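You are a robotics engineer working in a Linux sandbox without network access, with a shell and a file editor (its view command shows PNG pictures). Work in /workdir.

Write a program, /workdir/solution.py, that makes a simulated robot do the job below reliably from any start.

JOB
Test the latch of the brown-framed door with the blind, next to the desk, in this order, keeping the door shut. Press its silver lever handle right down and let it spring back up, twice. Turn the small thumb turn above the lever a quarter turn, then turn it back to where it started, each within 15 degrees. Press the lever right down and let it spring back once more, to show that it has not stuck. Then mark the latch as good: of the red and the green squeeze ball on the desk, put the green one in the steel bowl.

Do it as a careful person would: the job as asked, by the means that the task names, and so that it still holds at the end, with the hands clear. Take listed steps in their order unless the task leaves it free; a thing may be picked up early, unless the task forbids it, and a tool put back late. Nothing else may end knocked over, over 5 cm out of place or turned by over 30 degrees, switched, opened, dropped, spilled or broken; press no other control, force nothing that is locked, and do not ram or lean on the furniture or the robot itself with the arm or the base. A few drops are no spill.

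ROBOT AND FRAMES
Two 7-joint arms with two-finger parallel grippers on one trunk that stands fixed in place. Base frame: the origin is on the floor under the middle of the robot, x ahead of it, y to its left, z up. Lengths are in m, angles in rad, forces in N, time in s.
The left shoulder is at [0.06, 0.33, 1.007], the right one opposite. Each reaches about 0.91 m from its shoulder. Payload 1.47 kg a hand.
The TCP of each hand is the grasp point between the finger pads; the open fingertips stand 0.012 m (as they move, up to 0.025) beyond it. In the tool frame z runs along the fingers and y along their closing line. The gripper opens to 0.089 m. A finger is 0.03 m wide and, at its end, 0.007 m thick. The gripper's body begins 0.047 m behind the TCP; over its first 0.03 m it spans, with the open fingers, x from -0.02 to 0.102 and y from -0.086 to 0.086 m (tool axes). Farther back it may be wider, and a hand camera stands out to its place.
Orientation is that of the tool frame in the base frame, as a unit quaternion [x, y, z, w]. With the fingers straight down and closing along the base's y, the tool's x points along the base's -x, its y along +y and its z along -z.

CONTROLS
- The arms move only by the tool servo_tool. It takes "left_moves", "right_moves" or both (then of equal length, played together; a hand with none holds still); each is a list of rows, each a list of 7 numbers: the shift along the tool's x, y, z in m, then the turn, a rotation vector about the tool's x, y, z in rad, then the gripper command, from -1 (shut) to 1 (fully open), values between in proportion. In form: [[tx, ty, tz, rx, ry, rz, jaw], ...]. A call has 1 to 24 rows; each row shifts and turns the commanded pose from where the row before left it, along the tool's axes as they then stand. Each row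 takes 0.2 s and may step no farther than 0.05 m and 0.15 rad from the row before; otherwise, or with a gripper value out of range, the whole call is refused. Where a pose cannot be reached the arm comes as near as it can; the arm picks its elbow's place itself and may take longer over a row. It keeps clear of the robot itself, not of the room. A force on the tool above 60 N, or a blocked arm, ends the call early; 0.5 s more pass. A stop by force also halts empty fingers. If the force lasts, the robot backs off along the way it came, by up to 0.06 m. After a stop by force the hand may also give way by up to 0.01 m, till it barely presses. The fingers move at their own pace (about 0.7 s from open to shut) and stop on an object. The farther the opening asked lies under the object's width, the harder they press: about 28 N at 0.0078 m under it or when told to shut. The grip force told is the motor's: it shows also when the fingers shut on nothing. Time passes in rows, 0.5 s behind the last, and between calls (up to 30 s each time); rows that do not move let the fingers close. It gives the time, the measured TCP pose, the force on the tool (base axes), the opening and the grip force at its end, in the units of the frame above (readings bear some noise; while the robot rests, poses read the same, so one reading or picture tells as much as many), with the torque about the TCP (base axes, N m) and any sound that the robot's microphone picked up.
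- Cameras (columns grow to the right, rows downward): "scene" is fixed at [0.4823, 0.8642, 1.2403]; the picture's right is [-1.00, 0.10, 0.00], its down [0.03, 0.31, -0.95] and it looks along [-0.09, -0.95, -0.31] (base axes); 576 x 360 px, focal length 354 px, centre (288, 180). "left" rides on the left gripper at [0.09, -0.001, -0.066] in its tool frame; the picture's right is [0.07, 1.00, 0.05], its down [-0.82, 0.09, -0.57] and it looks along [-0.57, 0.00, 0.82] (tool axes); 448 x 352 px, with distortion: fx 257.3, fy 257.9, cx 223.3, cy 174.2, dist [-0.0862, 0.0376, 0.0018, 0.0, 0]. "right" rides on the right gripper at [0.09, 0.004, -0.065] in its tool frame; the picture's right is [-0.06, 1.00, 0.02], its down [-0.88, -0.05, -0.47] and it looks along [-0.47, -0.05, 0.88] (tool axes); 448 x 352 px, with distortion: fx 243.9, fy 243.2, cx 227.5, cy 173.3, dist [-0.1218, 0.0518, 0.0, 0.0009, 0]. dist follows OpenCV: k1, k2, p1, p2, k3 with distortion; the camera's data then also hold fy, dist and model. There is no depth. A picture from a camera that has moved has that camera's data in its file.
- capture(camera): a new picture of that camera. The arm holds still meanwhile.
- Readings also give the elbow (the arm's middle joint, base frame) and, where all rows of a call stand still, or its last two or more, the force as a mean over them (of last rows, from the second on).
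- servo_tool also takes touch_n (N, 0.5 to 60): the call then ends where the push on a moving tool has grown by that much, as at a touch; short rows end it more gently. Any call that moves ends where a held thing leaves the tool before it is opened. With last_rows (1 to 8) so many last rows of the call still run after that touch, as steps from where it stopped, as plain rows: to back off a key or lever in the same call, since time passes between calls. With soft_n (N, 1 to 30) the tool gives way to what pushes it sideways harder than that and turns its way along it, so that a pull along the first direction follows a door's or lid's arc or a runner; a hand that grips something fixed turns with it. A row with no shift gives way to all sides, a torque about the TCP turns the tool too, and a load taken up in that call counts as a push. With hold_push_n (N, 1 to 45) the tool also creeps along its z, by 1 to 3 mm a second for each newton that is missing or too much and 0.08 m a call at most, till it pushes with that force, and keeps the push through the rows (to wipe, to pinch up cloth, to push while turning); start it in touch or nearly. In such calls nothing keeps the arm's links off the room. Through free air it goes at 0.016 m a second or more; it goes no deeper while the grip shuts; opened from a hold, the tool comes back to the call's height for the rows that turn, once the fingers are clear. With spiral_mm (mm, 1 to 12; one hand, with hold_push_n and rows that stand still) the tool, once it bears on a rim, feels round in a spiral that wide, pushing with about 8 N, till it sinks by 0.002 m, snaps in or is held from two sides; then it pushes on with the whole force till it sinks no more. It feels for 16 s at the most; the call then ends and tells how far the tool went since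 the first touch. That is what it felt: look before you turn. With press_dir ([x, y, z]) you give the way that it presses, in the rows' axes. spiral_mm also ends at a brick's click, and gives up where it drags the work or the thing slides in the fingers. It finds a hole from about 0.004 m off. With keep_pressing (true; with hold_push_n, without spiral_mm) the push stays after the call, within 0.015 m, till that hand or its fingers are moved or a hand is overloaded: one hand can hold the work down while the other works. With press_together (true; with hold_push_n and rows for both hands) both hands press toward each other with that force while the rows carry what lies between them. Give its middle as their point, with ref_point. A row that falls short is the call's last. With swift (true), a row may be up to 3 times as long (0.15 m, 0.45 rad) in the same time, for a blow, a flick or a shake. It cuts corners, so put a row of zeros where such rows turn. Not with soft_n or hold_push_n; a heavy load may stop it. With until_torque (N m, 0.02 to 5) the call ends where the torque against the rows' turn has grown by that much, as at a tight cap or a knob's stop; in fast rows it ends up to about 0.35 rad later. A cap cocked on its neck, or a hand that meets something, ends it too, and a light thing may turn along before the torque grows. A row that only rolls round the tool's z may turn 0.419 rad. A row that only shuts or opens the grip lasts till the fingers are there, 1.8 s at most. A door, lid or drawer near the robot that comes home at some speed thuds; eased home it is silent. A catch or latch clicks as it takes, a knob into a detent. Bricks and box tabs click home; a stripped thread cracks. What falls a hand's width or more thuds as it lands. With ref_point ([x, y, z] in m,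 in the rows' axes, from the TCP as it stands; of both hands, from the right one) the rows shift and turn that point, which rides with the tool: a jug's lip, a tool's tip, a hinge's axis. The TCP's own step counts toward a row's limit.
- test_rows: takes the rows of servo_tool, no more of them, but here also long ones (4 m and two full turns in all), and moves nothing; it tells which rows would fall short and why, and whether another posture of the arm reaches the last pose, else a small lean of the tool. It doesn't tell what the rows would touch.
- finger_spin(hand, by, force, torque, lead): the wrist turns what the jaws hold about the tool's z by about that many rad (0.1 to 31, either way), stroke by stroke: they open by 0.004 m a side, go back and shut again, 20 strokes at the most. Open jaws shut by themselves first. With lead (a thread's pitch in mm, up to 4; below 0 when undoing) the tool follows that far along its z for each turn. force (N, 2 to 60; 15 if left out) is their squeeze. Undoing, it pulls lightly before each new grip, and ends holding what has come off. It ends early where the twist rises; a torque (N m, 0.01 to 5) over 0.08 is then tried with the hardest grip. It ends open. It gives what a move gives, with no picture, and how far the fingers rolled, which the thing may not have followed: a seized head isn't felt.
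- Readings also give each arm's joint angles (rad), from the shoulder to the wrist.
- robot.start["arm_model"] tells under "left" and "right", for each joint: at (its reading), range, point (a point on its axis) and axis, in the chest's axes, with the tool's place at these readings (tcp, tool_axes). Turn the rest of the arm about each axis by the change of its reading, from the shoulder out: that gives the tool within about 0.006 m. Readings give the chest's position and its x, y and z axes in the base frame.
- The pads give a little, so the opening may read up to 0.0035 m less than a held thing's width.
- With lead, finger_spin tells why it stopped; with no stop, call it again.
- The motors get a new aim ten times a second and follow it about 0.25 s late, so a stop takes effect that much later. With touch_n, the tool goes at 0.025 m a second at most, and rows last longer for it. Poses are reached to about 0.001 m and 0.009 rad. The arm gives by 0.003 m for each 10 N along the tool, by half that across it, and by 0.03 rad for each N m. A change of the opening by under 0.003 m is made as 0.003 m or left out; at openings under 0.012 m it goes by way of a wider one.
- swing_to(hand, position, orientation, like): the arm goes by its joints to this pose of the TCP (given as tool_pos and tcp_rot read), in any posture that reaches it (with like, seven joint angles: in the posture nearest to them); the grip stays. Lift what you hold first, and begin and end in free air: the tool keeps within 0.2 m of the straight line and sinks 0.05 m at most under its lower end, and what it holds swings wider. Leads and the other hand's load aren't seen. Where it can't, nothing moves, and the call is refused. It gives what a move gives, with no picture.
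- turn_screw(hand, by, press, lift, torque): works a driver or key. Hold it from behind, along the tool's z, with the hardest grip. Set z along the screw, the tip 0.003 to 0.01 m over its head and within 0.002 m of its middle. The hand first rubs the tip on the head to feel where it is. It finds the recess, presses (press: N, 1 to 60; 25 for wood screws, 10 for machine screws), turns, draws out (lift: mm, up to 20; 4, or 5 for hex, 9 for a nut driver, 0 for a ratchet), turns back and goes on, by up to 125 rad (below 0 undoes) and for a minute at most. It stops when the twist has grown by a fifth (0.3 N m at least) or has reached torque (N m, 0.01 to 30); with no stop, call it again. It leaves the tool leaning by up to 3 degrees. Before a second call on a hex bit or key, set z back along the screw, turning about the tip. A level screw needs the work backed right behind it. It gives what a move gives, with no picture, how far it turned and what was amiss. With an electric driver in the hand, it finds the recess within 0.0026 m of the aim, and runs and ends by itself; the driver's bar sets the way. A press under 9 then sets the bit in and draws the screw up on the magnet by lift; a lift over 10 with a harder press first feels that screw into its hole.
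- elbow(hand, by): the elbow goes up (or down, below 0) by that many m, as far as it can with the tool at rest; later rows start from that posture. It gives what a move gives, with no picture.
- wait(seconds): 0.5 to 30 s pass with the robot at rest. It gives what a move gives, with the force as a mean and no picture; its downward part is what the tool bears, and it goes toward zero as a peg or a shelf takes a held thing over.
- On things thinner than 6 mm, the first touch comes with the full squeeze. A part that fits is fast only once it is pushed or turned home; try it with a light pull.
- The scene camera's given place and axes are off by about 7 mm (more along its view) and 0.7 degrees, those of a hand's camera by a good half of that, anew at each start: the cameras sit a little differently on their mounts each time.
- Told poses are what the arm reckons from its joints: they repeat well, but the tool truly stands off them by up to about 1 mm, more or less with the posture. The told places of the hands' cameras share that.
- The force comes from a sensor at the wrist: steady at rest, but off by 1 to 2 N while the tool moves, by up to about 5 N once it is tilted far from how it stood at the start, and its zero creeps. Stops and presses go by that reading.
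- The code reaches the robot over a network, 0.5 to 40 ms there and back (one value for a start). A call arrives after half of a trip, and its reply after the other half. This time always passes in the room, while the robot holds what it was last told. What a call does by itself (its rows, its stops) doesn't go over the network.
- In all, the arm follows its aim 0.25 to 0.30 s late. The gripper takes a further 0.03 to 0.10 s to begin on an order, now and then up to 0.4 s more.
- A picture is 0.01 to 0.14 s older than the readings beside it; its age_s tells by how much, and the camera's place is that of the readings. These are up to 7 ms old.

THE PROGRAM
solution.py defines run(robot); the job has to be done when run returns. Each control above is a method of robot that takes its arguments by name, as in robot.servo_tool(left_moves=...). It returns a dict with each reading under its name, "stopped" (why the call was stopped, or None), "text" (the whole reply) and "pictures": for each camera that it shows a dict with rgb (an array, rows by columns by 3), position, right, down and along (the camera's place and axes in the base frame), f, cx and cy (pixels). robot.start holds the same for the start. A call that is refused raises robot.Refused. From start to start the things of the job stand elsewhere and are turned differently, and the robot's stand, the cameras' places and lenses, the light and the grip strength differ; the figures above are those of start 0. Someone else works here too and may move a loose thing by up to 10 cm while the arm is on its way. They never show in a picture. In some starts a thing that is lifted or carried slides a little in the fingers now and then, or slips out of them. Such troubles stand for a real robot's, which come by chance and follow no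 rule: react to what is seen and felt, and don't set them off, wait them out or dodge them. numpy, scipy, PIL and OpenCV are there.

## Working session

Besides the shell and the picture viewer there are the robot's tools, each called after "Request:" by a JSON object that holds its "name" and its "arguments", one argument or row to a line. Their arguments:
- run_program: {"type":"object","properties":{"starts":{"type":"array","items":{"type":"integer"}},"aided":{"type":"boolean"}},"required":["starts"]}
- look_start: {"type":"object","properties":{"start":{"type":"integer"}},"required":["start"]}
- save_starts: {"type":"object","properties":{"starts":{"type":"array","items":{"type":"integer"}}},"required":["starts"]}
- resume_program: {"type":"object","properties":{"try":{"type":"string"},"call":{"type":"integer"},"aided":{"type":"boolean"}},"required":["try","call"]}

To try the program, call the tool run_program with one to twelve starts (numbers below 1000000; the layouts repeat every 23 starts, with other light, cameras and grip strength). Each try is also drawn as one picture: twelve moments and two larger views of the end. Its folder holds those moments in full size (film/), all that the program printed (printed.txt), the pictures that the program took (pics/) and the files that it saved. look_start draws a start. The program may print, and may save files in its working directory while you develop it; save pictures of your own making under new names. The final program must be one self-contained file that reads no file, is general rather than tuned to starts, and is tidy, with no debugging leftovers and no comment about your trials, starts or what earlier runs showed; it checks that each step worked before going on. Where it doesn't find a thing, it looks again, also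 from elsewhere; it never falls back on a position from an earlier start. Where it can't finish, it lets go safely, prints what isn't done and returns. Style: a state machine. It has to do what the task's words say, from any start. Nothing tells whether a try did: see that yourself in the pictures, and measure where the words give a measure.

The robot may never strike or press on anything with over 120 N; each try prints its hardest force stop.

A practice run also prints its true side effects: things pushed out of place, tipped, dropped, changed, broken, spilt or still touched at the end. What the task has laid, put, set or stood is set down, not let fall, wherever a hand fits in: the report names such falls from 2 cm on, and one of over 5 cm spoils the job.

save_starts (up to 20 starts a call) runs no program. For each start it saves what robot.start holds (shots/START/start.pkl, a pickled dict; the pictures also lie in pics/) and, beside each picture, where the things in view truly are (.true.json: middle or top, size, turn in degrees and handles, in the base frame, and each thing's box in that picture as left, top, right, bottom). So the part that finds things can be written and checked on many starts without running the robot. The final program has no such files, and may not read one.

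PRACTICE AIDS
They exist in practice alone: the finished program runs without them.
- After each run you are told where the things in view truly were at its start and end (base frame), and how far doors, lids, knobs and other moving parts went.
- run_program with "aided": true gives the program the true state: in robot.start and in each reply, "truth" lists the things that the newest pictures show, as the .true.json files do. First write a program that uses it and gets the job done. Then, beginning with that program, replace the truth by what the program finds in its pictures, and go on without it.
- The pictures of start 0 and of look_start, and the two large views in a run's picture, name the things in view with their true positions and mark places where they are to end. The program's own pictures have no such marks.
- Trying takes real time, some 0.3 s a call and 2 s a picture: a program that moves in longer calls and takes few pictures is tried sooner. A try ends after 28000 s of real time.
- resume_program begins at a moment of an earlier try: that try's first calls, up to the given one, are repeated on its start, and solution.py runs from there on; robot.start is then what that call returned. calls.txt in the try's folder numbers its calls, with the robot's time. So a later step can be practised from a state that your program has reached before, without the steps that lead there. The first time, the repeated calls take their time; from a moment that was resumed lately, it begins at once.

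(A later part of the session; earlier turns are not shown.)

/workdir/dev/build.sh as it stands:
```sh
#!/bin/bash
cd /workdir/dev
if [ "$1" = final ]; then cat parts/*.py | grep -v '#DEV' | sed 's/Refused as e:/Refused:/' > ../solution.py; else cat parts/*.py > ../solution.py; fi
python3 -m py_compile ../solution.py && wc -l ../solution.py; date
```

```bash
cd /workdir/dev && cat parts/50_body.py parts/60_ways.py
```

```text
# ---------------------------------------------------------------- driving the robot

class Body:
    """The robot, its latest readings, and the pose and opening that each hand was last told."""

    def __init__(self, robot):
        self.robot = robot
        self.readings = dict(robot.start)
        self.arms = {hand: Arm(hand, robot.start) for hand in HANDS}
        self.aim = {hand: self.pose(hand) for hand in HANDS}
        self.jaw = dict.fromkeys(HANDS, 1.0)
        self.first_views = {name: View(picture) for name, picture in robot.start["pictures"].items()}
        self.mounts = {}
        for hand, (position, axes) in self.aim.items():
            view = self.first_views[hand]
            self.mounts[hand] = axes.T @ (view.position - position), axes_from(axes.T @ view.axes[:, 2], [1, 0, 0])

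    def read(self, hand, name):
        return np.array(self.readings[f"{hand}_{name}"], float)

    def pose(self, hand):
        return self.read(hand, "tool_pos"), Rotation.from_quat(self.read(hand, "tcp_rot")).as_matrix()

    def joints(self, hand):
        return self.read(hand, "joint angles")

    def look(self, camera):
        return View(self.robot.capture(camera=camera)["pictures"][camera])

    def looking_pose(self, hand, eye, target, roll):
        """The tool pose that puts the hand's camera at the eye, facing the target."""
        offset, camera_axes = self.mounts[hand]
        axes = axes_from(target - eye, UP) @ turn(UP, roll) @ camera_axes.T
        return eye - axes @ offset, axes

    def _servo(self, hand, steps, **stops):
        rows = [[*map(float, step), self.jaw[hand]] for step in steps]
        self.readings.update(self.robot.servo_tool(**{f"{hand}_moves": rows}, **stops))
        if self.readings["stopped"]:
            self.aim[hand] = self.pose(hand)
        return self.readings["stopped"]

    def grip(self, hand, opening):
        """Drive the fingers to an opening and give the opening that they reach."""
        self.jaw[hand] = float(np.clip(2 * opening / FULL_OPENING - 1, -1, 1))
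        self._servo(hand, np.zeros((4, 6)))
        return float(self.read(hand, "opening"))

    def push(self, hand, poses, speed=0.1, spin=0.6, **stops):
        """Lead the tool through the poses, whatever it meets. Gives why it stopped early, or None."""
        track = [self.aim[hand], *in_steps([self.aim[hand], *poses], 0.2 * speed, 0.2 * spin)]
        steps = [[*r0.T @ (p1 - p0), *rotvec(r0.T @ r1)] for (p0, r0), (p1, r1) in zip(track, track[1:])]
        for first in range(0, len(steps), 24):
            stopped = self._servo(hand, steps[first:first + 24], **stops)
            if stopped:
                return stopped
        self.aim[hand] = track[-1]
        return None

    def move(self, hand, poses, speed=0.1):
        """Lead the tool through free air, and check that it arrives."""
        stopped = self.push(hand, poses, speed)
        if stopped or np.linalg.norm(self.pose(hand)[0] - poses[-1][0]) > 0.008:
            raise Trouble(f"the {hand} hand did not get where it was sent ({stopped or 'it fell short'})")

    def shift(self, hand, offset, speed=0.1):
        position, axes = self.aim[hand]
        self.move(hand, [(position + offset, axes)], speed)

    def swing(self, hand, corners):
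        """Follow a joint path in short swings; a piece that is refused is done by the servo."""
        arm = self.arms[hand]
        for a, b in zip(corners, corners[1:]):
            stations = np.linspace(a, b, int(np.abs(b - a).max() / 0.55) + 2)
            for here, there in zip(stations, stations[1:]):
                poses = list(zip(*arm.tool(np.linspace(here, there, 5)[1:])))
                position, axes = poses[-1]
                try:
                    self.readings.update(self.robot.swing_to(
                        hand=hand, position=position.tolist(), like=there.tolist(),
                        orientation=Rotation.from_matrix(axes).as_quat().tolist()))
                except self.robot.Refused as e:
                    print("refused", e, hand, self.joints(hand), there.round(3))  #DEV
                    self.move(hand, poses)
                if self.readings["stopped"]:
                    self.aim[hand] = self.pose(hand)
                    raise Trouble(f"the {hand} arm was stopped on its way ({self.readings['stopped']})")
                self.aim[hand] = position, axes
                if np.abs(self.joints(hand) - there).max() > 0.25: print("off", hand, self.joints(hand), there.round(3))  #DEV


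# ---------------------------------------------------------------- ways to do the steps

QUARTER = np.pi / 2
BALL_DEPTH = 0.009  # the middle of a held ball lies this far beyond the TCP
HOVER = 0.13        # a hand looks at what it is to take, or has left, from this far back


def latch_view_ways(latch):
    """Close looks with the camera over, beside and off the plates, so that its own error shows too."""
    ways = []
    for (side, side_cost), (back, back_cost), (yaw, yaw_cost) in itertools.product(
            ((1, 0), (-1, 0.6)), ((0.135, 0), (0.115, 0.2)), ((0, 0), (-0.35, 0.1), (0.35, 0.3))):
        axes = turn(UP, yaw) @ turn(latch.right, -0.1 * side) @ axes_from(latch.inward, side * UP)
        middle = latch.centre - 0.01 * UP - back * axes[:, 2]
        poses = [(middle, axes), (middle + 0.06 * latch.right, axes), (middle - 0.01 * UP, axes @ turn(UP, QUARTER)),
                 (middle - 0.04 * latch.right, axes @ turn(UP, 0.4))]
        ways.append(Way(side_cost + back_cost + yaw_cost, poses))
    return ways


def on_lever(latch, angle):
    """Where the TCP is when the shut fingers lie with their edge on the lever and it is down by the angle."""
    edge = latch.lever_pivot + 0.7 * latch.lever_length * latch.spoke(angle) + latch.lever_radius * latch.spoke(angle - QUARTER)
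    return edge + FINGER_HALF_WIDTH * UP + FINGER_THICKNESS * latch.right - 0.006 * latch.inward


def lever_ways(latch):
    """Wait over the lever, then go down with it. Fingers that come from the left or below press the door shut."""
    ways = []
    for (yaw, yaw_cost), (pitch, pitch_cost) in itertools.product(
            ((0, 0), (-0.22, 0.1), (-0.42, 0.3), (0.2, 0.5)), ((0, 0), (0.15, 0.25), (-0.15, 0.35))):
        axes = turn(UP, yaw) @ turn(latch.right, pitch) @ axes_from(latch.inward, UP)
        top = on_lever(latch, 0)
        points = [top + 0.045 * UP - 0.025 * latch.inward, top + 0.018 * UP, on_lever(latch, 0.4), on_lever(latch, 0.9)]
        ways.append(Way(yaw_cost + pitch_cost, [(point, axes) for point in points]))
    return ways


def thumb_ways(latch, blade, angle):
    """Wait before the thumb turn, go in on its blade as it stands, and turn it clockwise by the angle."""
    ways = []
    for (side, side_cost), (back, back_cost) in itertools.product(((1, 0), (-1, 0.2)), ((0.1, 0), (0.082, 0.15))):
        axes = turn(latch.inward, blade) @ axes_from(latch.inward, side * UP)
        hold = latch.centre - (FINGER_TIP + 0.004) * latch.inward
        poses = [(latch.centre - back * latch.inward, axes), (hold, axes), (hold, axes @ turn(UP, angle))]
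        ways.append(Way(side_cost + back_cost, poses))
    return ways


def over_desk(shoulder, point, tilt, roll):
    """The pose that holds a ball at the point from above, the fingers leaning away from the shoulder by tilt."""
    away = unit((point - shoulder) * [1, 1, 0])
    axes = axes_from(np.sin(tilt) * away - np.cos(tilt) * UP, -away) @ turn(UP, roll)
    return point - BALL_DEPTH * axes[:, 2], axes


def backed(pose, distance):
    return pose[0] - distance * pose[1][:, 2], pose[1]


def raised(pose, height):
    return pose[0] + height * UP, pose[1]


def bowl_distance(points, bowl):
    return np.linalg.norm(np.maximum([level_distance(points, bowl.centre) - bowl.size,
                                      points[..., 2] - bowl.centre[2]], 0), axis=0)


def hand_gap(pose, distance, with_fingers):
    """The least gap between the open hand in a pose and things whose distance is given as a function."""
    spheres = [(c, r) for a, b, r in HAND_CAPSULES[:4] for c in beads(a, b, r)]
    if with_fingers:
        spheres += [((x, y, z), 0.008) for x in (-0.009, 0.009) for y in (-0.051, 0.051) for z in (-0.04, -0.02, 0.004)]
    centres, radii = (np.array(column) for column in zip(*spheres))
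    return (distance(pose[0] + centres @ pose[1].T) - radii).min()
```

```bash
cd /workdir/dev && cat parts/70_job.py
```

```text
# ---------------------------------------------------------------- the job

class State(enum.Enum):
    FIND_DOOR = enum.auto()
    MEASURE_LATCH = enum.auto()
    PRESS_LEVER = enum.auto()
    TURN_THUMB = enum.auto()
    RETURN_THUMB = enum.auto()
    LEAVE_DOOR = enum.auto()
    FIND_THINGS = enum.auto()
    PICK_BALL = enum.auto()
    CARRY_BALL = enum.auto()
    SET_BALL_DOWN = enum.auto()
    CHECK_BALL = enum.auto()
    DONE = enum.auto()


DOOR_STATES = (State.FIND_DOOR, State.MEASURE_LATCH, State.PRESS_LEVER, State.TURN_THUMB, State.RETURN_THUMB)
LATCH_TEST = (
    ("first press of the lever", State.PRESS_LEVER),
    ("second press of the lever", State.PRESS_LEVER),
    ("quarter turn of the thumb turn", State.TURN_THUMB),
    ("turning the thumb turn back", State.RETURN_THUMB),
    ("last press of the lever", State.PRESS_LEVER),
)
TRIES_PER_STATE = 5
# Places close to the robot from which the left hand looks round for the door, and the headings it looks in.
LOOKOUTS = (((0.29, 0.13, 1.38), -0.9), ((0.29, 0.15, 1.17), -0.9), ((0.2, 0.08, 1.28), -0.4),
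            ((0.31, 0.2, 1.28), -1.4), ((0.22, 0.05, 1.14), -0.7), ((0.27, 0.3, 1.33), 0.3),
            ((0.22, 0.05, 1.45), -0.9), ((0.27, 0.36, 1.2), 1.1))
# Places from which it looks at things on the desk: toward its shoulder, to the left, and up from them.
DESK_LOOKOUTS = ((0.2, 0.09, 0.36), (0.16, -0.09, 0.33), (0.08, 0.0, 0.42), (0.28, 0.0, 0.5),
                 (0.15, 0.2, 0.5), (0.15, -0.2, 0.5))


class Job:
    """The state machine. Each state has a method of its name, which gives the next state or raises Trouble."""

    def __init__(self, robot):
        self.body = Body(robot)
        self.rng = np.random.default_rng(0)
        self.hand = "left"
        self.steps_left = list(LATCH_TEST)
        self.latch = self.correction = None
        self.blade = self.blade_home = None
        self.ball = self.red_ball = self.bowl = self.over_bowl = None
        self.desk = 0.9
        self.holding = None

    def run(self):
        state, failures = State.FIND_DOOR, dict.fromkeys(State, 0)
        while state is not State.DONE:
            try:
                print("--", state.name, self.body.readings["t"], self.hand)  #DEV
                state = getattr(self, state.name.lower())()
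            except (Trouble, self.body.robot.Refused) as trouble:
                print(f"{state.name}: {trouble}")
                failures[state] += 1
                if failures[state] == TRIES_PER_STATE:
                    self.give_up(state)
                    return
                state = self.recover(state)
        print("Done: the latch is tested and the green ball lies in the bowl.")

    def recover(self, state):
        """Get the hand clear after a failed step and say where to go on."""
        if state in DOOR_STATES:
            self.back_off_door()
            return State.FIND_DOOR if state in DOOR_STATES[:2] else State.MEASURE_LATCH
        if self.holding == "ball" and not self.has_ball():
            self.holding = None
        self.back_off_desk()
        return State.FIND_THINGS

    def give_up(self, state):
        if state in DOOR_STATES:
            self.back_off_door()
        else:
            if self.holding == "ball" and self.has_ball():
                self.put_ball_back()
            self.holding = None
            self.back_off_desk()
        undone = [name for name, _ in self.steps_left] + ["putting the green ball in the bowl"]
        print("Not done: " + "; ".join(undone) + ".")

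    def back_off_door(self):
        if self.latch is None:
            return
        if self.holding:
            self.body.grip(self.hand, 0.03)
            self.holding = None
        position, axes = self.body.pose(self.hand)
        distance = (self.latch.centre - position) @ self.latch.inward
        if distance < 0.08:
            over_lever = position + max(0, on_lever(self.latch, 0)[2] + 0.02 - position[2]) * UP
            self.body.push(self.hand, [(over_lever, axes), (over_lever - (0.09 - distance) * self.latch.inward, axes)])

    def back_off_desk(self):
        pose = self.body.pose(self.hand)
        if pose[0][2] < self.desk + 0.15:
            self.body.push(self.hand, [raised(pose, self.desk + 0.16 - pose[0][2])], 0.08)

    # ------------------------------------------------------------ getting about

    def obstacles(self):
        """The room as far as it is known. Where it is not, the arms keep close to the robot."""
        behind = [lambda p: np.maximum(p[..., 2] - 1.0, p[..., 0] + 0.2), lambda p: p[..., 0] + 0.5,
                  lambda p: p[..., 2] - self.desk]
        latch = self.latch
        if latch is None:
            return behind + [lambda p: 0.5 - p[..., 0], lambda p: 0.42 - p @ heading(-0.8)]

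        def out(p):
            return (latch.centre - p) @ latch.inward

        def right(p):
            return (p - latch.centre) @ latch.right

        fittings = np.vstack([beads(latch.lever_pivot, latch.lever_pivot + latch.lever_length * latch.right, 0.015),
                              latch.blade_front + 0.008 * latch.inward])
        return behind + [
            lambda p: out(p) - 0.018,                                    # door, blind and window
            lambda p: np.maximum(out(p) - 0.045, 0.38 - right(p)),       # the blind's wand, on the hinge side
            lambda p: sphere_distance(p, fittings, latch.lever_radius),
            lambda p: np.minimum(0.66 - right(p), right(p) + 1.0),       # side wall, far end of the desk
            lambda p: np.max([p[..., 2] - self.desk - 0.07, 0.25 - p[..., 0], right(p) + 0.28], axis=0),  # on the desk
        ]

    def arm_obstacle(self, hand, postures, last_link=7, margin=0.0):
        arm = self.body.arms[hand]
        chosen = arm.link <= last_link
        centres = arm.spheres(np.atleast_2d(postures))[:, chosen]
        radii = np.tile(arm.radii[chosen], len(centres)) + margin
        return functools.partial(sphere_distance, centres=centres.reshape(-1, 3), radii=radii)

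    def planner(self, hand, *more):
        return Planner(self.body.arms[hand], self.obstacles() + list(more), self.rng)

    def plans(self, hand, ways):
        """Plans that take it that the other arm will make room."""
        column = self.arm_obstacle(other(hand), self.body.joints(other(hand)), last_link=0, margin=0.01)
        return self.planner(hand, column).plans(ways, self.body.joints(hand))

    def merit(self, hand, ways):
        return max((plan.merit for plan in self.plans(hand, ways)), default=-np.inf)

    def travel(self, hand, goals):
        """Swing to the first of the postures to which there is a free path; say whether there was one."""
        planner = self.planner(hand, self.arm_obstacle(other(hand), self.body.joints(other(hand))))
        for goal in goals:
            corners = planner.gaps(goal[None]).min() > 0.005 and planner.path(self.body.joints(hand), goal)
            if corners:
                self.body.swing(hand, corners)
                return True
        return False

    def make_room(self, hand, postures):
        """Take the other arm out of the way of these postures; say whether it is clear of them."""
        idle = other(hand)
        arm, needed = self.body.arms[idle], self.arm_obstacle(hand, postures, margin=0.02)

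        def gap():
            return (needed(arm.spheres(self.body.joints(idle)[None])[0]) - arm.radii)[arm.link > 0].min()

        if gap() < 0.025:
            present = self.arm_obstacle(hand, self.body.joints(hand))
            self.travel(idle, self.planner(idle, needed, present).aside(self.body.joints(idle)))
        return gap() > 0

    def reach(self, hand, ways):
        """Go to where the best of the ways begins, in a posture fit for all of it, and give its poses."""
        for plan in self.plans(hand, ways)[:4]:
            if self.make_room(hand, plan.postures) and self.travel(hand, plan.postures[:1]):
                print("reach", hand, round(plan.merit, 2), plan.postures[0].round(2), plan.poses[0][1][:, 2].round(2), plan.poses[0][1][:, 0].round(2))  #DEV
                return plan.poses
        raise Trouble(f"the {hand} arm has no free way to its next place")

    def look_from(self, hand, eye, target):
        """The hand's view of the target from the eye, or None if it cannot get there."""
        rolls = ((0, 0), (np.pi, 0), (QUARTER, 0.15), (-QUARTER, 0.15))
        try:
            self.reach(hand, [Way(cost, [self.body.looking_pose(hand, eye, target, roll)]) for roll, cost in rolls])
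        except Trouble:
            return None
        return self.body.look(hand)

    # ------------------------------------------------------------ the door

    def find_door(self):
        """Look round until several views agree on the latch. The balls in those views give the desk's height."""
        views = list(self.body.first_views.values()) if self.latch is None else []
        sightings = [sight_latch(view) for view in views]
        found, looks = None, 0
        for eye, yaw in LOOKOUTS:
            eye = np.array(eye) + self.rng.uniform(-0.01, 0.01, 3)
            target = found.centre - 0.08 * UP if found else (eye + 0.6 * heading(yaw)) * [1, 1, 0] + 1.05 * UP
            view = self.look_from("left", eye, target)
            if view is None:
                continue
            looks += 1
            views.append(view)
            sightings.append(sight_latch(view))
            found = triangulate(sightings, ROSE_SPACING)
            inward = door_yaw(views, found.centre) if found and looks > 1 else None
            if inward is not None:
                self.latch = Latch(found.centre, inward, found.size, found.size)
                print("rough", found, np.degrees(inward))  #DEV
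                for colour in (RED, GREEN):
                    ball = triangulate([sight_ball(view, colour) for view in views], BALL_RADIUS)
                    self.desk = ball.centre[2] - ball.size if ball else self.desk
                return State.MEASURE_LATCH
        raise Trouble("the door's lever and thumb turn were not found")

    def measure_latch(self):
        """Choose the arm that suits the door, and measure the latch from close by with its camera."""
        latch = self.latch
        tasks = latch_view_ways(latch), lever_ways(latch), thumb_ways(latch, 0, QUARTER)
        merits = {hand: min(self.merit(hand, ways) for ways in tasks) for hand in HANDS}
        print(merits)  #DEV
        self.hand = hand = max(merits, key=merits.get)
        poses = self.reach(hand, tasks[0])
        self.body.grip(hand, FULL_OPENING)
        views = []
        for pose in poses:
            self.body.move(hand, [pose])
            views.append(self.body.look(hand))
        found = triangulate([sight_latch(view) for view in views], ROSE_SPACING)
        fit = found and fit_latch(views, Latch(found.centre, latch.yaw, found.size, found.size))
        if not fit:
            raise Trouble("the latch was not recognised from close by")
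        self.latch, self.correction = fit
        views = [view.remounted(self.correction) for view in views]
        self.see_blade(views)
        if self.blade_home is None:
            self.blade_home = self.blade
        print(f"Thumb turn at {self.latch.centre.round(4)}, standing at {np.degrees(self.blade):.0f} degrees; "
              f"the door faces {np.degrees(self.latch.yaw):.1f} degrees.")
        return self.steps_left[0][1]

    def see_blade(self, views):
        """Update the blade's angle. It looks the same after half a turn, so take the one nearest to the last."""
        last = self.blade or 0.0
        self.blade = last + (blade_angle(views, self.latch) - last + QUARTER) % np.pi - QUARTER

    def step_done(self, note):
        print(f"{self.steps_left.pop(0)[0].capitalize()}: {note}.")
        return self.steps_left[0][1] if self.steps_left else State.LEAVE_DOOR

    def press_lever(self):
        """Press the lever to its stop with the shut fingers, lift them off, and see that it has sprung back."""
        body, hand, latch = self.body, self.hand, self.latch
        waiting, (above, axes) = self.reach(hand, lever_ways(latch))[:2]
        body.grip(hand, 0)
        body.move(hand, [(above, axes)])
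        angle, force = self.push_lever_to_stop(axes)
        body.move(hand, [(on_lever(latch, angle / 2), axes), (above, axes), waiting], 0.12)
        rest = lever_angle(body.look(hand).remounted(self.correction), latch)
        if abs(rest) > np.radians(12):
            raise Trouble(f"the lever seems to hang at {np.degrees(rest):.0f} degrees")
        return self.step_done(f"stop felt at {np.degrees(angle):.0f} degrees and {force:.0f} N, "
                              f"seen back at {np.degrees(rest):.0f} degrees")

    def push_lever_to_stop(self, axes):
        """Go down along the lever's arc until the force grows but the fingers get no farther."""
        body, hand, latch = self.body, self.hand, self.latch
        unloaded = body.read(hand, "contact_force")
        target, history = on_lever(latch, 0.4) + 0.001 * latch.inward, []
        for _ in range(40):
            stopped = body.push(hand, [(target, axes)], 0.04)
            position, force = body.pose(hand)[0], np.linalg.norm(body.read(hand, "contact_force") - unloaded)
            edge = position - FINGER_HALF_WIDTH * UP - FINGER_THICKNESS * latch.right - latch.lever_pivot
            angle = np.arctan2(-edge[2], edge @ latch.right) + latch.lever_radius / np.linalg.norm(edge)
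            onward = latch.spoke(0.8 * angle + QUARTER)
            print("   ", (np.array([edge @ latch.right, edge @ latch.inward, edge[2]]) * 1000).round(1), round(np.degrees(angle), 1), round(force, 1), round((body.read(hand, "contact_force") - unloaded) @ latch.inward, 1), round(np.linalg.norm(target - position) * 1000, 1), body.readings["text"].count("thud"))  #DEV
            at_stop = any(force - old_force > max(4, 3000 * (position - old) @ onward) for old, old_force in history)
            if at_stop and angle > 0.45:
                return angle, force
            if stopped or force > 52 or angle > 1.2:
                break
            history.append((position, force))
            give = np.linalg.norm(target - position) / max(force, 3)
            step = np.clip(5 * give, 0.002, 0.005) * (2 if angle < 0.52 else 1)
            target = target + step * (onward + 0.05 * latch.inward)
        raise Trouble(f"the lever's stop was not felt ({force:.0f} N at {np.degrees(angle):.0f} degrees)")

    def take_blade(self, angle):
        """Slide the fingers over the blade until they touch its plate, and shut them, ready to turn by the angle."""
        body, hand, latch = self.body, self.hand, self.latch
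        hold, axes = self.reach(hand, thumb_ways(latch, self.blade, angle))[1]
        body.grip(hand, 0.028)
        body.move(hand, [(latch.blade_front - (FINGER_TIP + 0.01) * latch.inward, axes)])
        touched = body.push(hand, [(hold + 0.02 * latch.inward, axes)], 0.012, touch_n=4)
        position = body.pose(hand)[0]
        print("touch", (position - hold) @ latch.inward)  #DEV
        if not touched or (hold - position) @ latch.inward > 0.011:
            raise Trouble("the fingers did not meet the thumb turn's plate where it was seen")
        body.shift(hand, -0.004 * latch.inward)
        self.holding = "blade"
        if not 0.003 < body.grip(hand, 0) < 0.016:
            raise Trouble("the fingers did not shut on the thumb turn's blade")

    def turn_blade_to(self, goal):
        """Turn the blade toward an angle, but no farther than a stop, and say whether it got there."""
        body, hand = self.body, self.hand
        if self.holding != "blade":
            self.take_blade(goal - self.blade)
        before, thickness = body.pose(hand)[1], body.read(hand, "opening")
        position, axes = body.aim[hand]
        body.push(hand, [(position, axes @ turn(UP, goal - self.blade))], spin=0.36, until_torque=0.5)
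        self.blade += rotvec(before.T @ body.pose(hand)[1])[2]
        print("turned", body.readings["stopped"], body.read(hand, "contact_force"), body.read(hand, "wrist_torque"), thickness, body.read(hand, "opening"), body.readings["text"].count("click"))  #DEV
        if abs(body.read(hand, "opening") - thickness) > 0.004:
            raise Trouble("the blade did not stay flat between the fingers")
        return abs(self.blade - goal) < np.radians(10)

    def turn_thumb(self):
        """A quarter turn clockwise, or the other way if a stop is in the way."""
        if not any(self.turn_blade_to(self.blade_home + sense * QUARTER) for sense in (1, -1)):
            self.turn_blade_to(self.blade_home)
            raise Trouble("the thumb turn does not go a quarter turn either way")
        self.body.robot.wait(seconds=1.0)
        return self.step_done(f"turned by {np.degrees(self.blade - self.blade_home):.0f} degrees")

    def return_thumb(self):
        """Turn the blade back, let go, and see that it stands as it did."""
        self.turn_blade_to(self.blade_home)
        self.back_off_door()
        self.see_blade([self.body.look(self.hand).remounted(self.correction)])
        off = np.degrees(self.blade - self.blade_home)
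        if abs(off) > 9:
            raise Trouble(f"the thumb turn is still {off:.0f} degrees from where it started")
        return self.step_done(f"seen {off:.0f} degrees from where it started")

    def leave_door(self):
        latch, hand = self.latch, self.hand
        near_latch = functools.partial(sphere_distance, centres=latch.lever_pivot[None], radii=0.12)
        idle = self.arm_obstacle(other(hand), self.body.joints(other(hand)))
        self.travel(hand, self.planner(hand, near_latch, idle).aside(self.body.joints(hand)))
        self.body.grip(hand, FULL_OPENING)
        return State.FIND_THINGS

    # ------------------------------------------------------------ the ball

    def find_things(self):
        """Look at the desk from one place after another until the views agree on the green ball and the bowl."""
        hand = self.hand if self.holding else "left"
        shoulder = self.body.arms[hand].points[0]
        greens, reds, bowls = [], [], []
        middle = (self.latch.centre - 0.55 * self.latch.right - 0.33 * self.latch.inward) * [1, 1, 0] + self.desk * UP

        def study(view):
            greens.append(sight_ball(view, GREEN))
            reds.append(sight_ball(view, RED))
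            bowls.append(sight_bowl(view, middle + BOWL_HEIGHT * UP, 0.4))

        def guess(sightings, height):
            points = [at_height(s, self.desk + height) for s in sightings if s is not None]
            return next((p for p in points[::-1] if level_distance(p, middle) < 0.6), middle)

        if not self.holding and self.body.jaw[hand] < 1:
            self.body.grip(hand, FULL_OPENING)
        study(self.body.look("scene"))
        for back, left, up in DESK_LOOKOUTS:
            target = guess(bowls, BOWL_HEIGHT)
            if not self.holding:
                target = (target + guess(greens, BALL_RADIUS)) / 2
            away = unit((target - shoulder) * [1, 1, 0])
            view = self.look_from(hand, target - back * away + left * np.cross(UP, away) + up * UP, target)
            if view is None:
                continue
            study(view)
            ball = self.ball if self.holding else triangulate(greens, BALL_RADIUS)
            bowl = triangulate(bowls, BOWL_RADIUS)
            if len(bowls) > 2 and ball and bowl and 0.025 < bowl.centre[2] - ball.centre[2] + ball.size < 0.09:
                self.ball, self.bowl, self.red_ball = ball, bowl, triangulate(reds, BALL_RADIUS)
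                print(f"Green ball at {ball.centre.round(3)}, bowl's rim at {bowl.centre.round(3)}.")
                print(ball.size, bowl.size, self.red_ball)  #DEV
                if self.holding:
                    return State.CARRY_BALL
                if level_distance(ball.centre, bowl.centre) < bowl.size - 0.7 * ball.size:
                    return State.DONE
                self.desk = ball.centre[2] - ball.size
                return State.PICK_BALL
        raise Trouble("the green ball and the bowl were not both found")

    def desk_distance(self, points):
        """Distance from the desk, the bowl and the red ball."""
        distances = [points[..., 2] - self.desk + 0.01, bowl_distance(points, self.bowl)]
        if self.red_ball:
            distances.append(np.linalg.norm(points - self.red_ball.centre, axis=-1) - self.red_ball.size)
        return np.min(distances, axis=0)

    def lift_height(self):
        """How far the ball is lifted to pass over the rim and the other ball."""
        return max(self.bowl.centre[2] - self.desk, 2 * self.ball.size) + 0.012

    def placing_ways(self, hand, roll):
        """Come over the bowl, go down into it and draw back; the hand leans only as far as its reach needs."""
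        seat = np.append(self.bowl.centre[:2], self.desk + self.ball.size)
        for tilt in (0, 0.25, 0.45, 0.65, 0.85):
            pose = over_desk(self.body.arms[hand].points[0], seat, tilt, roll)
            if hand_gap(pose, self.desk_distance, False) > 0.002:
                over = raised(pose, self.lift_height())
                yield Way(tilt * (0.8 + abs(np.sin(roll))), [over, pose, over, backed(over, 0.08)])

    def picking_ways(self, hand):
        """Hover, take the ball with room for the fingers, lift it, and go on to place it."""
        ways = []
        for roll, tilt in itertools.product(np.arange(-5, 7) * np.pi / 6, (0, 0.4)):
            pose = over_desk(self.body.arms[hand].points[0], self.ball.centre, tilt, roll)
            gap = hand_gap(pose, self.desk_distance, True)
            if gap > 0.002:
                cost = tilt + 0.08 * abs(roll) + 40 * max(0, 0.014 - gap)
                poses = [backed(pose, HOVER), pose, raised(pose, self.lift_height())]
                ways += [Way(cost + way.penalty, poses + way.poses) for way in self.placing_ways(hand, roll)]
        return [way for way in ways if all(self.body.arms[hand].may_reach(pose) for pose in way.poses)]

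    def pick_ball(self):
        """Take the green ball from above, looking again on the way in case it has been moved."""
        ways = {hand: self.picking_ways(hand) for hand in HANDS}
        left = self.merit("left", ways["left"])
        self.hand = hand = "left" if left > 1.3 or left > self.merit("right", ways["right"]) - 0.15 else "right"
        body = self.body
        body.grip(hand, FULL_OPENING)
        poses = self.reach(hand, ways[hand])
        axes, self.over_bowl = poses[1][1], poses[3]
        for back in (0.06, 0):
            seen = sight_ball(body.look(hand), GREEN)
            if seen is None or level_distance(at_height(seen, self.ball.centre[2]), self.ball.centre) > 0.02:
                raise Trouble("the green ball is no longer where it was")
            self.ball = self.ball._replace(centre=at_height(seen, self.ball.centre[2]))
            print("ball", self.ball, seen.origin + seen.direction * seen.ratio * self.ball.size)  #DEV
            pose = backed((self.ball.centre, axes), BALL_DEPTH + back)
            if body.push(hand, [pose], 0.025, touch_n=6):
                raise Trouble("the hand met something on its way down to the ball")
        body.grip(hand, 2 * self.ball.size - 0.014)
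        print("grip", body.read(hand, "opening"), body.read(hand, "grip_force"), body.read(hand, "contact_force"))  #DEV
        if not self.has_ball():
            body.grip(hand, FULL_OPENING)
            raise Trouble("the fingers did not get hold of the ball")
        self.holding = "ball"
        body.shift(hand, self.lift_height() * UP, 0.08)
        return State.CARRY_BALL

    def has_ball(self):
        return self.body.read(self.hand, "grip_force") > 1.5 and self.body.read(self.hand, "opening") > 0.02

    def carry_ball(self):
        """Bring the ball over the bowl and see from there that the bowl is still under it."""
        body, hand = self.body, self.hand
        if self.over_bowl is None:
            ways = [way for roll in np.arange(-3, 5) * np.pi / 4 for way in self.placing_ways(hand, roll)]
            self.over_bowl = self.reach(hand, [Way(way.penalty, way.poses[::-1]) for way in ways])[1]
        over, self.over_bowl = self.over_bowl, None
        body.move(hand, [over])
        if not self.has_ball():
            raise Trouble("the ball has left the fingers")
        radii = self.bowl.size + np.arange(-0.008, 0.009, 0.002)
        view = body.look(hand)
        seen = sight_bowl(view, self.bowl.centre, 0.03, radii, needed=0.22)
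        print("bowl", view.score, seen and at_height(seen, self.bowl.centre[2]), seen and seen.origin + seen.direction * seen.ratio * self.bowl.size)  #DEV
        if seen is None:
            raise Trouble("the bowl is no longer where it was")
        centre = at_height(seen, self.bowl.centre[2])
        body.shift(hand, centre - self.bowl.centre)
        self.bowl = self.bowl._replace(centre=centre)
        return State.SET_BALL_DOWN

    def lower_ball(self):
        """Go down until the ball rests on something, and give the height of that over the desk."""
        body, hand = self.body, self.hand

        def height():
            return backed(body.pose(hand), -BALL_DEPTH)[0][2] - self.ball.size - self.desk

        body.push(hand, [raised(body.aim[hand], -height() - 0.008)], 0.02, touch_n=3)
        print("lowered", height(), body.readings["stopped"], body.read(hand, "contact_force"))  #DEV
        return height()

    def release_ball(self):
        self.body.grip(self.hand, 2 * self.ball.size + 0.009)
        self.holding = None

    def put_ball_back(self):
        """Set the ball down where it was taken from."""
        position, axes = self.body.pose(self.hand)
        self.body.push(self.hand, [(np.append(self.ball.centre[:2], position[2]), axes)])
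        self.lower_ball()
        self.release_ball()

    def set_ball_down(self):
        over = self.body.aim[self.hand]
        if self.lower_ball() > 0.024:
            raise Trouble("the ball met something above the bowl's floor")
        self.release_ball()
        self.body.move(self.hand, [over, backed(over, 0.08)], 0.06)
        return State.CHECK_BALL

    def check_ball(self):
        """With the hand drawn back, see that the ball lies within the rim."""
        self.body.grip(self.hand, FULL_OPENING)
        view = self.body.look(self.hand)
        ball, bowl = sight_ball(view, GREEN), sight_bowl(view, self.bowl.centre, 0.04, needed=0.3)
        if ball is None or bowl is None:
            raise Trouble("the ball and the bowl are not both in view")
        off = level_distance(at_height(ball, self.ball.centre[2] + 0.005), at_height(bowl, self.bowl.centre[2]))
        if off > self.bowl.size - 0.7 * self.ball.size:
            raise Trouble("the ball does not lie in the bowl")
        print(f"The ball lies {1000 * off:.0f} mm from the middle of the bowl.")
        return State.DONE


def run(robot):
    Job(robot).run()
```

```bash
cd /workdir/dev && cat fake.py common.py && ./build.sh
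```

```text
# kinematic stand-in for the robot, to exercise the planning offline
from common import *
load(globals())
class Fake:
    class Refused(Exception): pass
    def __init__(s,st):
        s.start=st;s.arms={h:Arm(h,st) for h in HANDS};s.q={h:np.array(st[h+'_joint angles']) for h in HANDS};s.n=0;s.trav=0
    def rd(s):
        r={'stopped':None,'t':s.n,'text':''}
        for h in HANDS:
            p,R=s.arms[h].tool(s.q[h][None]);r[h+'_tool_pos']=p[0];r[h+'_tcp_rot']=Rotation.from_matrix(R[0]).as_quat();r[h+'_joint angles']=s.q[h]
        return r
    def swing_to(s,hand,position,orientation,like): s.trav+=np.linalg.norm(s.q[hand]-like);s.q[hand]=np.array(like);s.n+=1;return s.rd()
    def servo_tool(s,**k):
        for h in HANDS:
            if h+'_moves' in k:
                p,R=(a[0] for a in s.arms[h].tool(s.q[h][None]))
                for r in k[h+'_moves']:
                    p=p+R@r[:3];R=R@Rotation.from_rotvec(r[3:6]).as_matrix();s.q[h]=s.arms[h].solve(p,R,s.q[h][None])[0][0]
        return s.rd()
def trial(s,jit=None):
    st,T=shot(s)
    L=T['courtyard door lever'];n=unit(L['axis']);P=np.array(L['pivot']);U=np.array(T['courtyard door thumb turn']['pivot']);u=np.cross(n,UP)
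    B=T['steel finger bath bowl'];G=T['green squeeze ball'];g=np.array(G['centre']);k=(np.array(L['handles'][0])-P)@u/.066
    d=np.zeros(3) if jit is None else jit
    r=Fake(st);j=Job(r);out=[];t0=time.time()
    def mark(tag): out.append(f'{tag}:{r.n}');r.n=0
    for eye,yaw in LOOKOUTS[:2]:
        eye=np.array(eye);j.body.look=lambda h:1
        if not j.look_from('left',eye,(eye+.6*heading(yaw))*[1,1,0]+1.05*UP): out.append('NOLOOK')
    mark('look')
    la=j.latch=Latch(U+.02*n+d,np.arctan2(n[1],n[0]),(U-P)[2],.074*k);j.desk=B['foot_top_z'][0]+d[2]
    tasks=latch_view_ways(la),lever_ways(la),thumb_ways(la,0,QUARTER)
    m={h:[round(float(j.merit(h,w)),2) for w in tasks] for h in HANDS};h=j.hand=max(m,key=lambda h:min(m[h]));out.append(f'{h} {m[h]}')
    try:
        p=j.reach(h,tasks[0]);j.body.move(h,p);mark('view')
        for i in (1,1,2,1):
            p=j.reach(h,tasks[i]);j.body.move(h,p+p[::-1]);mark('?LT'[i])
        j.leave_door();mark('leave')
        j.ball=Thing(g+d,G['top_z']-g[2]);j.bowl=Thing(np.array([*B['centre'][:2],B['foot_top_z'][1]])+d,B['size'][0]/2);j.red_ball=Thing(g+d-.155*u,.03)
        tg=(j.ball.centre+j.bowl.centre)/2;away=unit((tg-j.body.arms['left'].points[0])*[1,1,0])
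        for b,l,up in DESK_LOOKOUTS[:2]:
            if not j.look_from('left',tg-b*away+l*np.cross(UP,away)+up*UP,tg): out.append('NOLOOK')
        mark('desk')
        ways={h:j.picking_ways(h) for h in HANDS};left=j.merit('left',ways['left'])
        h='left' if left>1.3 or left>j.merit('right',ways['right'])-.15 else 'right'
        p=j.reach(h,ways[h]);j.body.move(h,p);mark(f'{left:.2f} {h} tilt {np.arccos(-p[1][1][2,2]):.2f} {np.arccos(-p[4][1][2,2]):.2f} xz {p[4][1][2,0]:.2f}')
    except Trouble as e: out.append('TROUBLE '+str(e))
    return f'{s} '+' '.join(out)+f' {time.time()-t0:.0f}s'
if __name__=='__main__':
    import io,contextlib
    for s in map(int,sys.argv[1:]):
        with contextlib.redirect_stdout(io.StringIO()): o=trial(s)
        print(o,flush=True)
import pickle,json,glob,numpy as np,time,sys,os
np.set_printoptions(precision=3,suppress=True,linewidth=170)
def load(g,parts=None):
    for f in sorted(glob.glob('/workdir/dev/parts/*.py')):
        if parts is None or os.path.basename(f)[:2] in parts: exec(compile(open(f).read(),f,'exec'),g)
def shot(s):
    T={}
    for c in ['scene','left','right']:
        for t in json.load(open(f'/workdir/shots/{s}/pics/000_{c}.true.json'))['things']: T[t['name']]=t
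    return pickle.load(open(f'/workdir/shots/{s}/start.pkl','rb')),T
1351 ../solution.py
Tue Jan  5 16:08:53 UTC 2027
```

Request:
{"name": "run_program", "arguments": {
  "starts": [0]
}}

```text
start 0: the program ran to its end; ended at 172 s after 120 calls; force stops 0; side effects: none; picture: runs/007_start0/film.png
truly, at the start (base frame, m): courtyard door lever middle [0.388, -0.416, 1.016], turned to -0.0 degrees (shut 0.0, open 40.0); courtyard door thumb turn middle [0.467, -0.41, 1.081], turned to -0.0 degrees (shut 0.0, open 90.0); green squeeze ball middle [0.402, 0.205, 0.775]; steel finger bath bowl middle [0.607, 0.221, 0.774], turned 76.0 degrees; courtyard door middle [0.249, -0.643, 1.106], turned to 0.0 degrees (shut 0.0, open 80.0)
truly, at the end (base frame, m): courtyard door lever middle [0.387, -0.416, 1.016], turned to -0.0 degrees (shut 0.0, open 40.0); courtyard door thumb turn middle [0.466, -0.41, 1.081], turned to -0.0 degrees (shut 0.0, open 90.0); green squeeze ball middle [0.609, 0.222, 0.779]; steel finger bath bowl middle [0.609, 0.221, 0.774], turned 75.0 degrees; red squeeze ball middle [0.505, 0.313, 0.775]; right desk drawer middle [0.565, 0.347, 0.67], slid to 0.0 (shut 0.0, open 0.314); laptop lid middle [0.76, 0.562, 0.762], turned to -0.0 degrees (shut 0.0, open 115.0); courtyard door middle [0.249, -0.642, 1.106], turned to 0.1 degrees (shut 0.0, open 80.0); laptop middle [0.76, 0.562, 0.752], turned -148.0 degrees
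truly, parts that move: courtyard door lever turns from 0 (shut) to 40 (open) degrees: -0 at the start, -0 to 40 on the way, -0 at the end; courtyard door thumb turn turns from 0 (shut) to 90 (open) degrees: -0 at the start, -0 to 90 on the way, -0 at the end; courtyard door turns from 0 (shut) to 80 (open) degrees: 0 at the start, 0 to 0.2 on the way, 0.1 at the end; right desk drawer slides from 0 (shut) to 314 (open) mm: 0 at the start, 0 to 0 on the way, 0 at the end; laptop lid turns from 0 (shut) to 115 (open) degrees: -0 at the start, -0 to -0 on the way, -0 at the end
at 44 degrees and 25 N, seen back at -2 degrees.
-- TURN_THUMB 78.5 left
reach left 1.98 [ 1.09  0.4   0.19  1.74 -2.37  0.76  2.45] [ 0.72 -0.69  0.  ] [0. 0. 1.]
touch 0.011869422641374947
turned None [-0.8 -2.4 -0.4] [-0.05  0.05 -0.02] 0.0076 0.0076 1
Quarter turn of the thumb turn: turned by 90 degrees.
-- RETURN_THUMB 95.1 left
turned None [-0.1 -0.4 -0.3] [-0.25 -0.26 -0.12] 0.0076 0.0076 1
Turning the thumb turn back: seen 0 degrees from where it started.
-- PRESS_LEVER 104.7 left
reach left 1.55 [ 1.18  0.56  0.15  1.47 -2.52  0.57  2.52] [ 0.55 -0.83  0.  ] [0. 0. 1.]
    [ 77.8  -5.6 -15.1] 16.8 7.9 -3.2 8.6 0
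    [ 76.1  -5.3 -23. ] 22.6 9.6 -3.4 10.5 0
    [ 73.9  -5.5 -31.2] 28.6 11.1 -3.8 12.0 0
    [ 71.2  -5.1 -38.3] 34.0 12.6 -4.1 14.4 0
    [ 69.7  -4.8 -41.7] 36.5 13.9 -4.9 15.6 0
    [ 67.6  -4.7 -45.8] 39.7 14.6 -4.7 16.0 0
    [ 66.3  -4.9 -47.9] 41.5 16.3 -4.7 18.5 0
    [ 64.5  -4.9 -51.1] 44.0 17.4 -4.5 19.8 1
    [ 64.2  -4.9 -51.6] 44.3 20.5 -4.4 24.2 0
    [ 64.   -4.9 -51.7] 44.5 24.3 -4.6 28.9 0
Last press of the lever: stop felt at 45 degrees and 24 N, seen back at -4 degrees.
-- LEAVE_DOOR 121.2 left
-- FIND_THINGS 127.2 left
reach left 1.85 [ 0.31 -0.77 -1.11  2.67 -2.43 -0.74  1.24] [ 0.73 -0.55 -0.4 ] [ 0.32 -0.24  0.92]
reach left 1.79 [ 0.4  -0.56 -0.37  2.49 -2.65 -0.61  1.35] [ 0.53 -0.46 -0.71] [-0.07 -0.86  0.5 ]
Green ball at [0.4   0.202 0.768], bowl's rim at [0.614 0.218 0.793].
0.028678031882232866 0.05945960555288348 Thing(centre=array([0.50991039, 0.3143369 , 0.76707858]), size=np.float64(0.02922277371084041))
-- PICK_BALL 136.4 left
reach left 1.76 [ 0.49 -0.28 -0.13  2.51 -0.04  0.91  2.65] [ 0.  0. -1.] [-0.63  0.77  0.  ]
ball Thing(centre=array([0.40261318, 0.20699403, 0.76795217]), size=np.float64(0.028678031882232866)) [0.39846612 0.21139713 0.78212728]
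ball Thing(centre=array([0.40454705, 0.20238746, 0.76795217]), size=np.float64(0.028678031882232866)) [0.39863438 0.2099816  0.78171463]
grip 0.0444 3.6 [-0.1 -0.2  0.9]
-- CARRY_BALL 157.3 left
bowl 0.5743094865359732 [0.60922051 0.21992143 0.79272503] [0.60467777 0.22414837 0.80158224]
-- SET_BALL_DOWN 160.9 left
lowered 0.001647868554839227 stopped in row 20 (left hand): the force on the tool changed by as much as was asked; the commanded pose now lies on the row's line, as far along as the tool got [-0.2 -0.1  1.7]
-- CHECK_BALL 170.1 left
The ball lies 3 mm from the middle of the bowl.
Done: the latch is tested and the green ball lies in the bowl.
```

View /workdir/runs/007_start0/film.png

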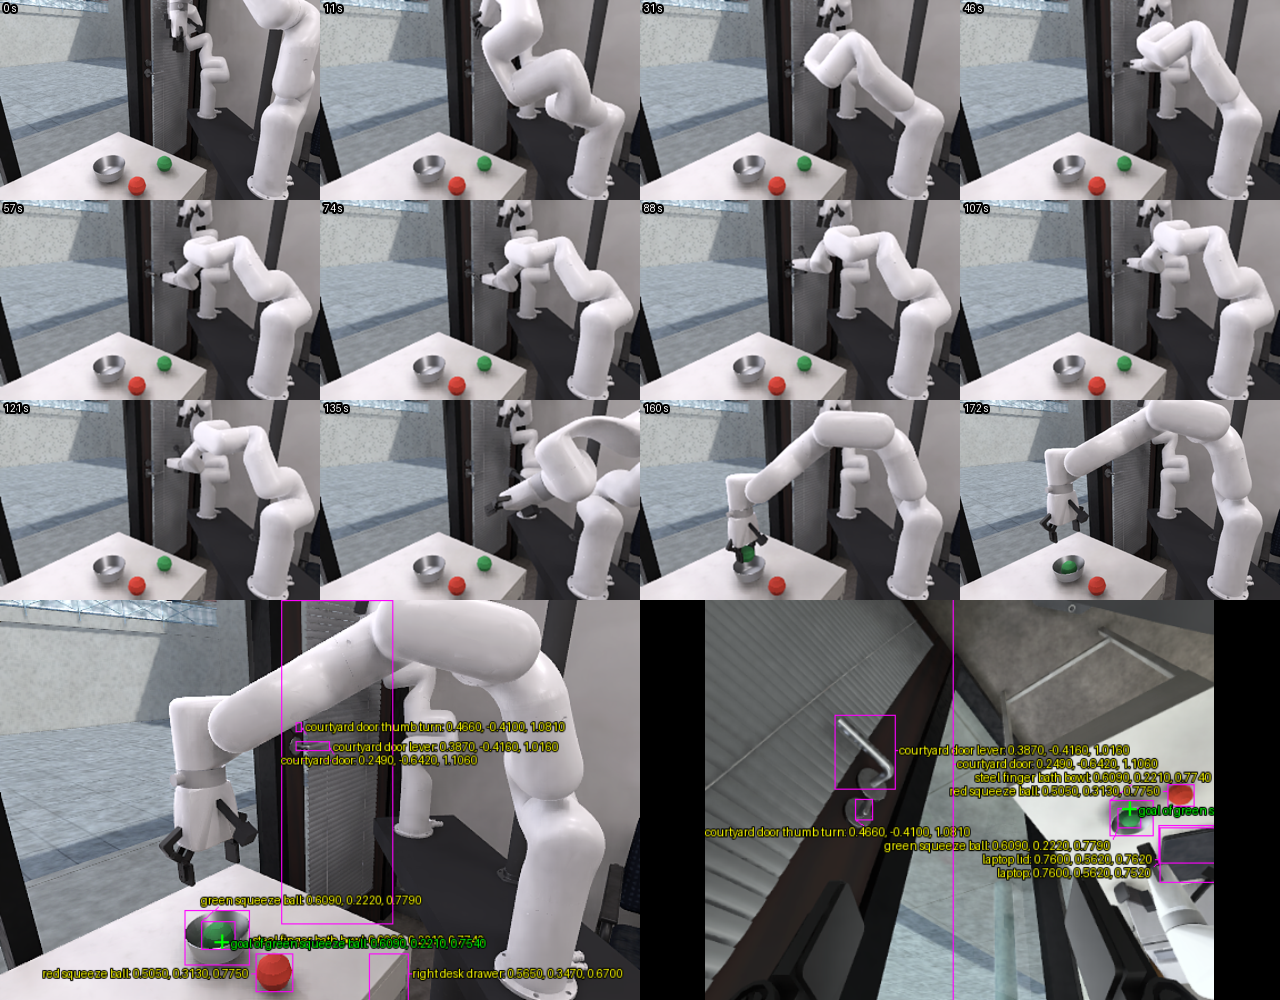

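```bash
cd /workdir/runs/007_start0 && cat printed.txt | cut -c1-220; ls pics | grep png; grep -n "thud\|click\|slip" calls.txt | cut -c1-200 | head -30
```

```text
-- FIND_DOOR 0.0 left
reach left 1.81 [-0.41  0.79  2.49  1.22 -1.09  2.06 -2.65] [ 0.28 -0.36 -0.89] [-0.55  0.7  -0.45]
reach left 1.75 [-0.61  1.59  2.56  2.22 -1.19  1.7  -2.72] [ 0.15 -0.62 -0.77] [-0.19  0.75 -0.63]
rough Thing(centre=array([ 0.44006474, -0.42286379,  1.07870754]), size=np.float64(0.06811929771678307)) -44.25
-- MEASURE_LATCH 12.6 left
{'left': np.float64(1.2836258910182337), 'right': np.float64(1.0910929379157934)}
reach left 1.69 [ 0.2   0.88  1.42  1.88 -2.53  1.13  1.87] [ 0.71 -0.69 -0.1 ] [ 0.07 -0.07  1.  ]
Thumb turn at [ 0.4327 -0.4118  1.0826], standing at 0 degrees; the door faces -43.8 degrees.
-- PRESS_LEVER 41.6 left
reach left 1.44 [ 1.12  0.56  0.22  1.48 -2.53  0.58  2.49] [ 0.55 -0.83  0.  ] [0. 0. 1.]
    [ 77.3  -5.3 -15.2] 17.0 7.7 -2.3 8.4 0
    [ 75.6  -5.2 -23.1] 22.8 9.9 -3.8 10.3 0
    [ 73.6  -5.3 -30.3] 28.1 10.7 -2.5 12.8 0
    [ 70.7  -4.8 -38.2] 34.1 13.3 -4.7 14.3 0
    [ 69.2  -4.7 -41.4] 36.6 13.9 -4.7 15.8 0
    [ 67.4  -4.6 -45.4] 39.6 14.4 -3.7 16.3 0
    [ 66.1  -4.4 -47.8] 41.5 16.8 -4.6 18.5 0
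    [ 64.7  -4.6 -50.2] 43.4 17.4 -4.7 20.7 1
    [ 63.9  -4.7 -51.4] 44.4 21.4 -5.1 24.2 0
    [ 63.8  -4.8 -51.5] 44.5 24.4 -4.6 29.0 0
First press of the lever: stop felt at 44 degrees and 24 N, seen back at -3 degrees.
-- PRESS_LEVER 63.5 left
reach left 1.56 [ 1.18  0.56  0.14  1.47 -2.52  0.57  2.52] [ 0.55 -0.83  0.  ] [0. 0. 1.]
    [ 77.6  -5.3 -15.1] 16.8 7.1 -1.6 8.5 0
    [ 75.9  -4.3 -23. ] 22.7 8.7 -0.7 10.4 0
    [ 73.7  -4.3 -30.3] 28.1 10.1 -0.5 12.8 0
    [ 70.9  -4.4 -37.9] 33.8 12.4 -2.7 14.6 0
    [ 68.9  -4.2 -41.4] 36.7 13.3 -3.5 15.6 0
    [ 67.2  -4.2 -45. ] 39.5 14.6 -4.2 16.6 0
    [ 65.9  -4.3 -47.4] 41.4 16.6 -5.5 18.8 0
    [ 64.4  -4.1 -50.7] 43.8 17.8 -5.3 20.1 1
    [ 64.1  -4.1 -51.2] 44.2 21.0 -5.2 24.4 0
    [ 63.7  -4.2 -51.1] 44.4 24.8 -5.2 29.3 0
Second press of the lever: stop felt at 44 degrees and 25 N, seen back at -2 degrees.
-- TURN_THUMB 78.5 left
reach left 1.98 [ 1.09  0.4   0.19  1.74 -2.37  0.76  2.45] [ 0.72 -0.69  0.  ] [0. 0. 1.]
touch 0.011869422641374947
turned None [-0.8 -2.4 -0.4] [-0.05  0.05 -0.02] 0.0076 0.0076 1
Quarter turn of the thumb turn: turned by 90 degrees.
-- RETURN_THUMB 95.1 left
turned None [-0.1 -0.4 -0.3] [-0.25 -0.26 -0.12] 0.0076 0.0076 1
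Turning the thumb turn back: seen 0 degrees from where it started.
-- PRESS_LEVER 104.7 left
reach left 1.55 [ 1.18  0.56  0.15  1.47 -2.52  0.57  2.52] [ 0.55 -0.83  0.  ] [0. 0. 1.]
    [ 77.8  -5.6 -15.1] 16.8 7.9 -3.2 8.6 0
    [ 76.1  -5.3 -23. ] 22.6 9.6 -3.4 10.5 0
    [ 73.9  -5.5 -31.2] 28.6 11.1 -3.8 12.0 0
    [ 71.2  -5.1 -38.3] 34.0 12.6 -4.1 14.4 0
    [ 69.7  -4.8 -41.7] 36.5 13.9 -4.9 15.6 0
    [ 67.6  -4.7 -45.8] 39.7 14.6 -4.7 16.0 0
    [ 66.3  -4.9 -47.9] 41.5 16.3 -4.7 18.5 0
    [ 64.5  -4.9 -51.1] 44.0 17.4 -4.5 19.8 1
    [ 64.2  -4.9 -51.6] 44.3 20.5 -4.4 24.2 0
    [ 64.   -4.9 -51.7] 44.5 24.3 -4.6 28.9 0
Last press of the lever: stop felt at 45 degrees and 24 N, seen back at -4 degrees.
-- LEAVE_DOOR 121.2 left
-- FIND_THINGS 127.2 left
reach left 1.85 [ 0.31 -0.77 -1.11  2.67 -2.43 -0.74  1.24] [ 0.73 -0.55 -0.4 ] [ 0.32 -0.24  0.92]
reach left 1.79 [ 0.4  -0.56 -0.37  2.49 -2.65 -0.61  1.35] [ 0.53 -0.46 -0.71] [-0.07 -0.86  0.5 ]
Green ball at [0.4   0.202 0.768], bowl's rim at [0.614 0.218 0.793].
0.028678031882232866 0.05945960555288348 Thing(centre=array([0.50991039, 0.3143369 , 0.76707858]), size=np.float64(0.02922277371084041))
-- PICK_BALL 136.4 left
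reach left 1.76 [ 0.49 -0.28 -0.13  2.51 -0.04  0.91  2.65] [ 0.  0. -1.] [-0.63  0.77  0.  ]
ball Thing(centre=array([0.40261318, 0.20699403, 0.76795217]), size=np.float64(0.028678031882232866)) [0.39846612 0.21139713 0.78212728]
ball Thing(centre=array([0.40454705, 0.20238746, 0.76795217]), size=np.float64(0.028678031882232866)) [0.39863438 0.2099816  0.78171463]
grip 0.0444 3.6 [-0.1 -0.2  0.9]
-- CARRY_BALL 157.3 left
bowl 0.5743094865359732 [0.60922051 0.21992143 0.79272503] [0.60467777 0.22414837 0.80158224]
-- SET_BALL_DOWN 160.9 left
lowered 0.001647868554839227 stopped in row 20 (left hand): the force on the tool changed by as much as was asked; the commanded pose now lies on the row's line, as far along as the tool got [-0.2 -0.1  1.7]
-- CHECK_BALL 170.1 left
The ball lies 3 mm from the middle of the bowl.
Done: the latch is tested and the green ball lies in the bowl.
000_left.png
000_right.png
000_scene.png
007_left.png
011_left.png
027_left.png
029_left.png
032_left.png
034_left.png
056_left.png
073_left.png
089_left.png
108_left.png
112_scene.png
116_left.png
120_left.png
128_left.png
131_left.png
137_left.png
144_left.png
```

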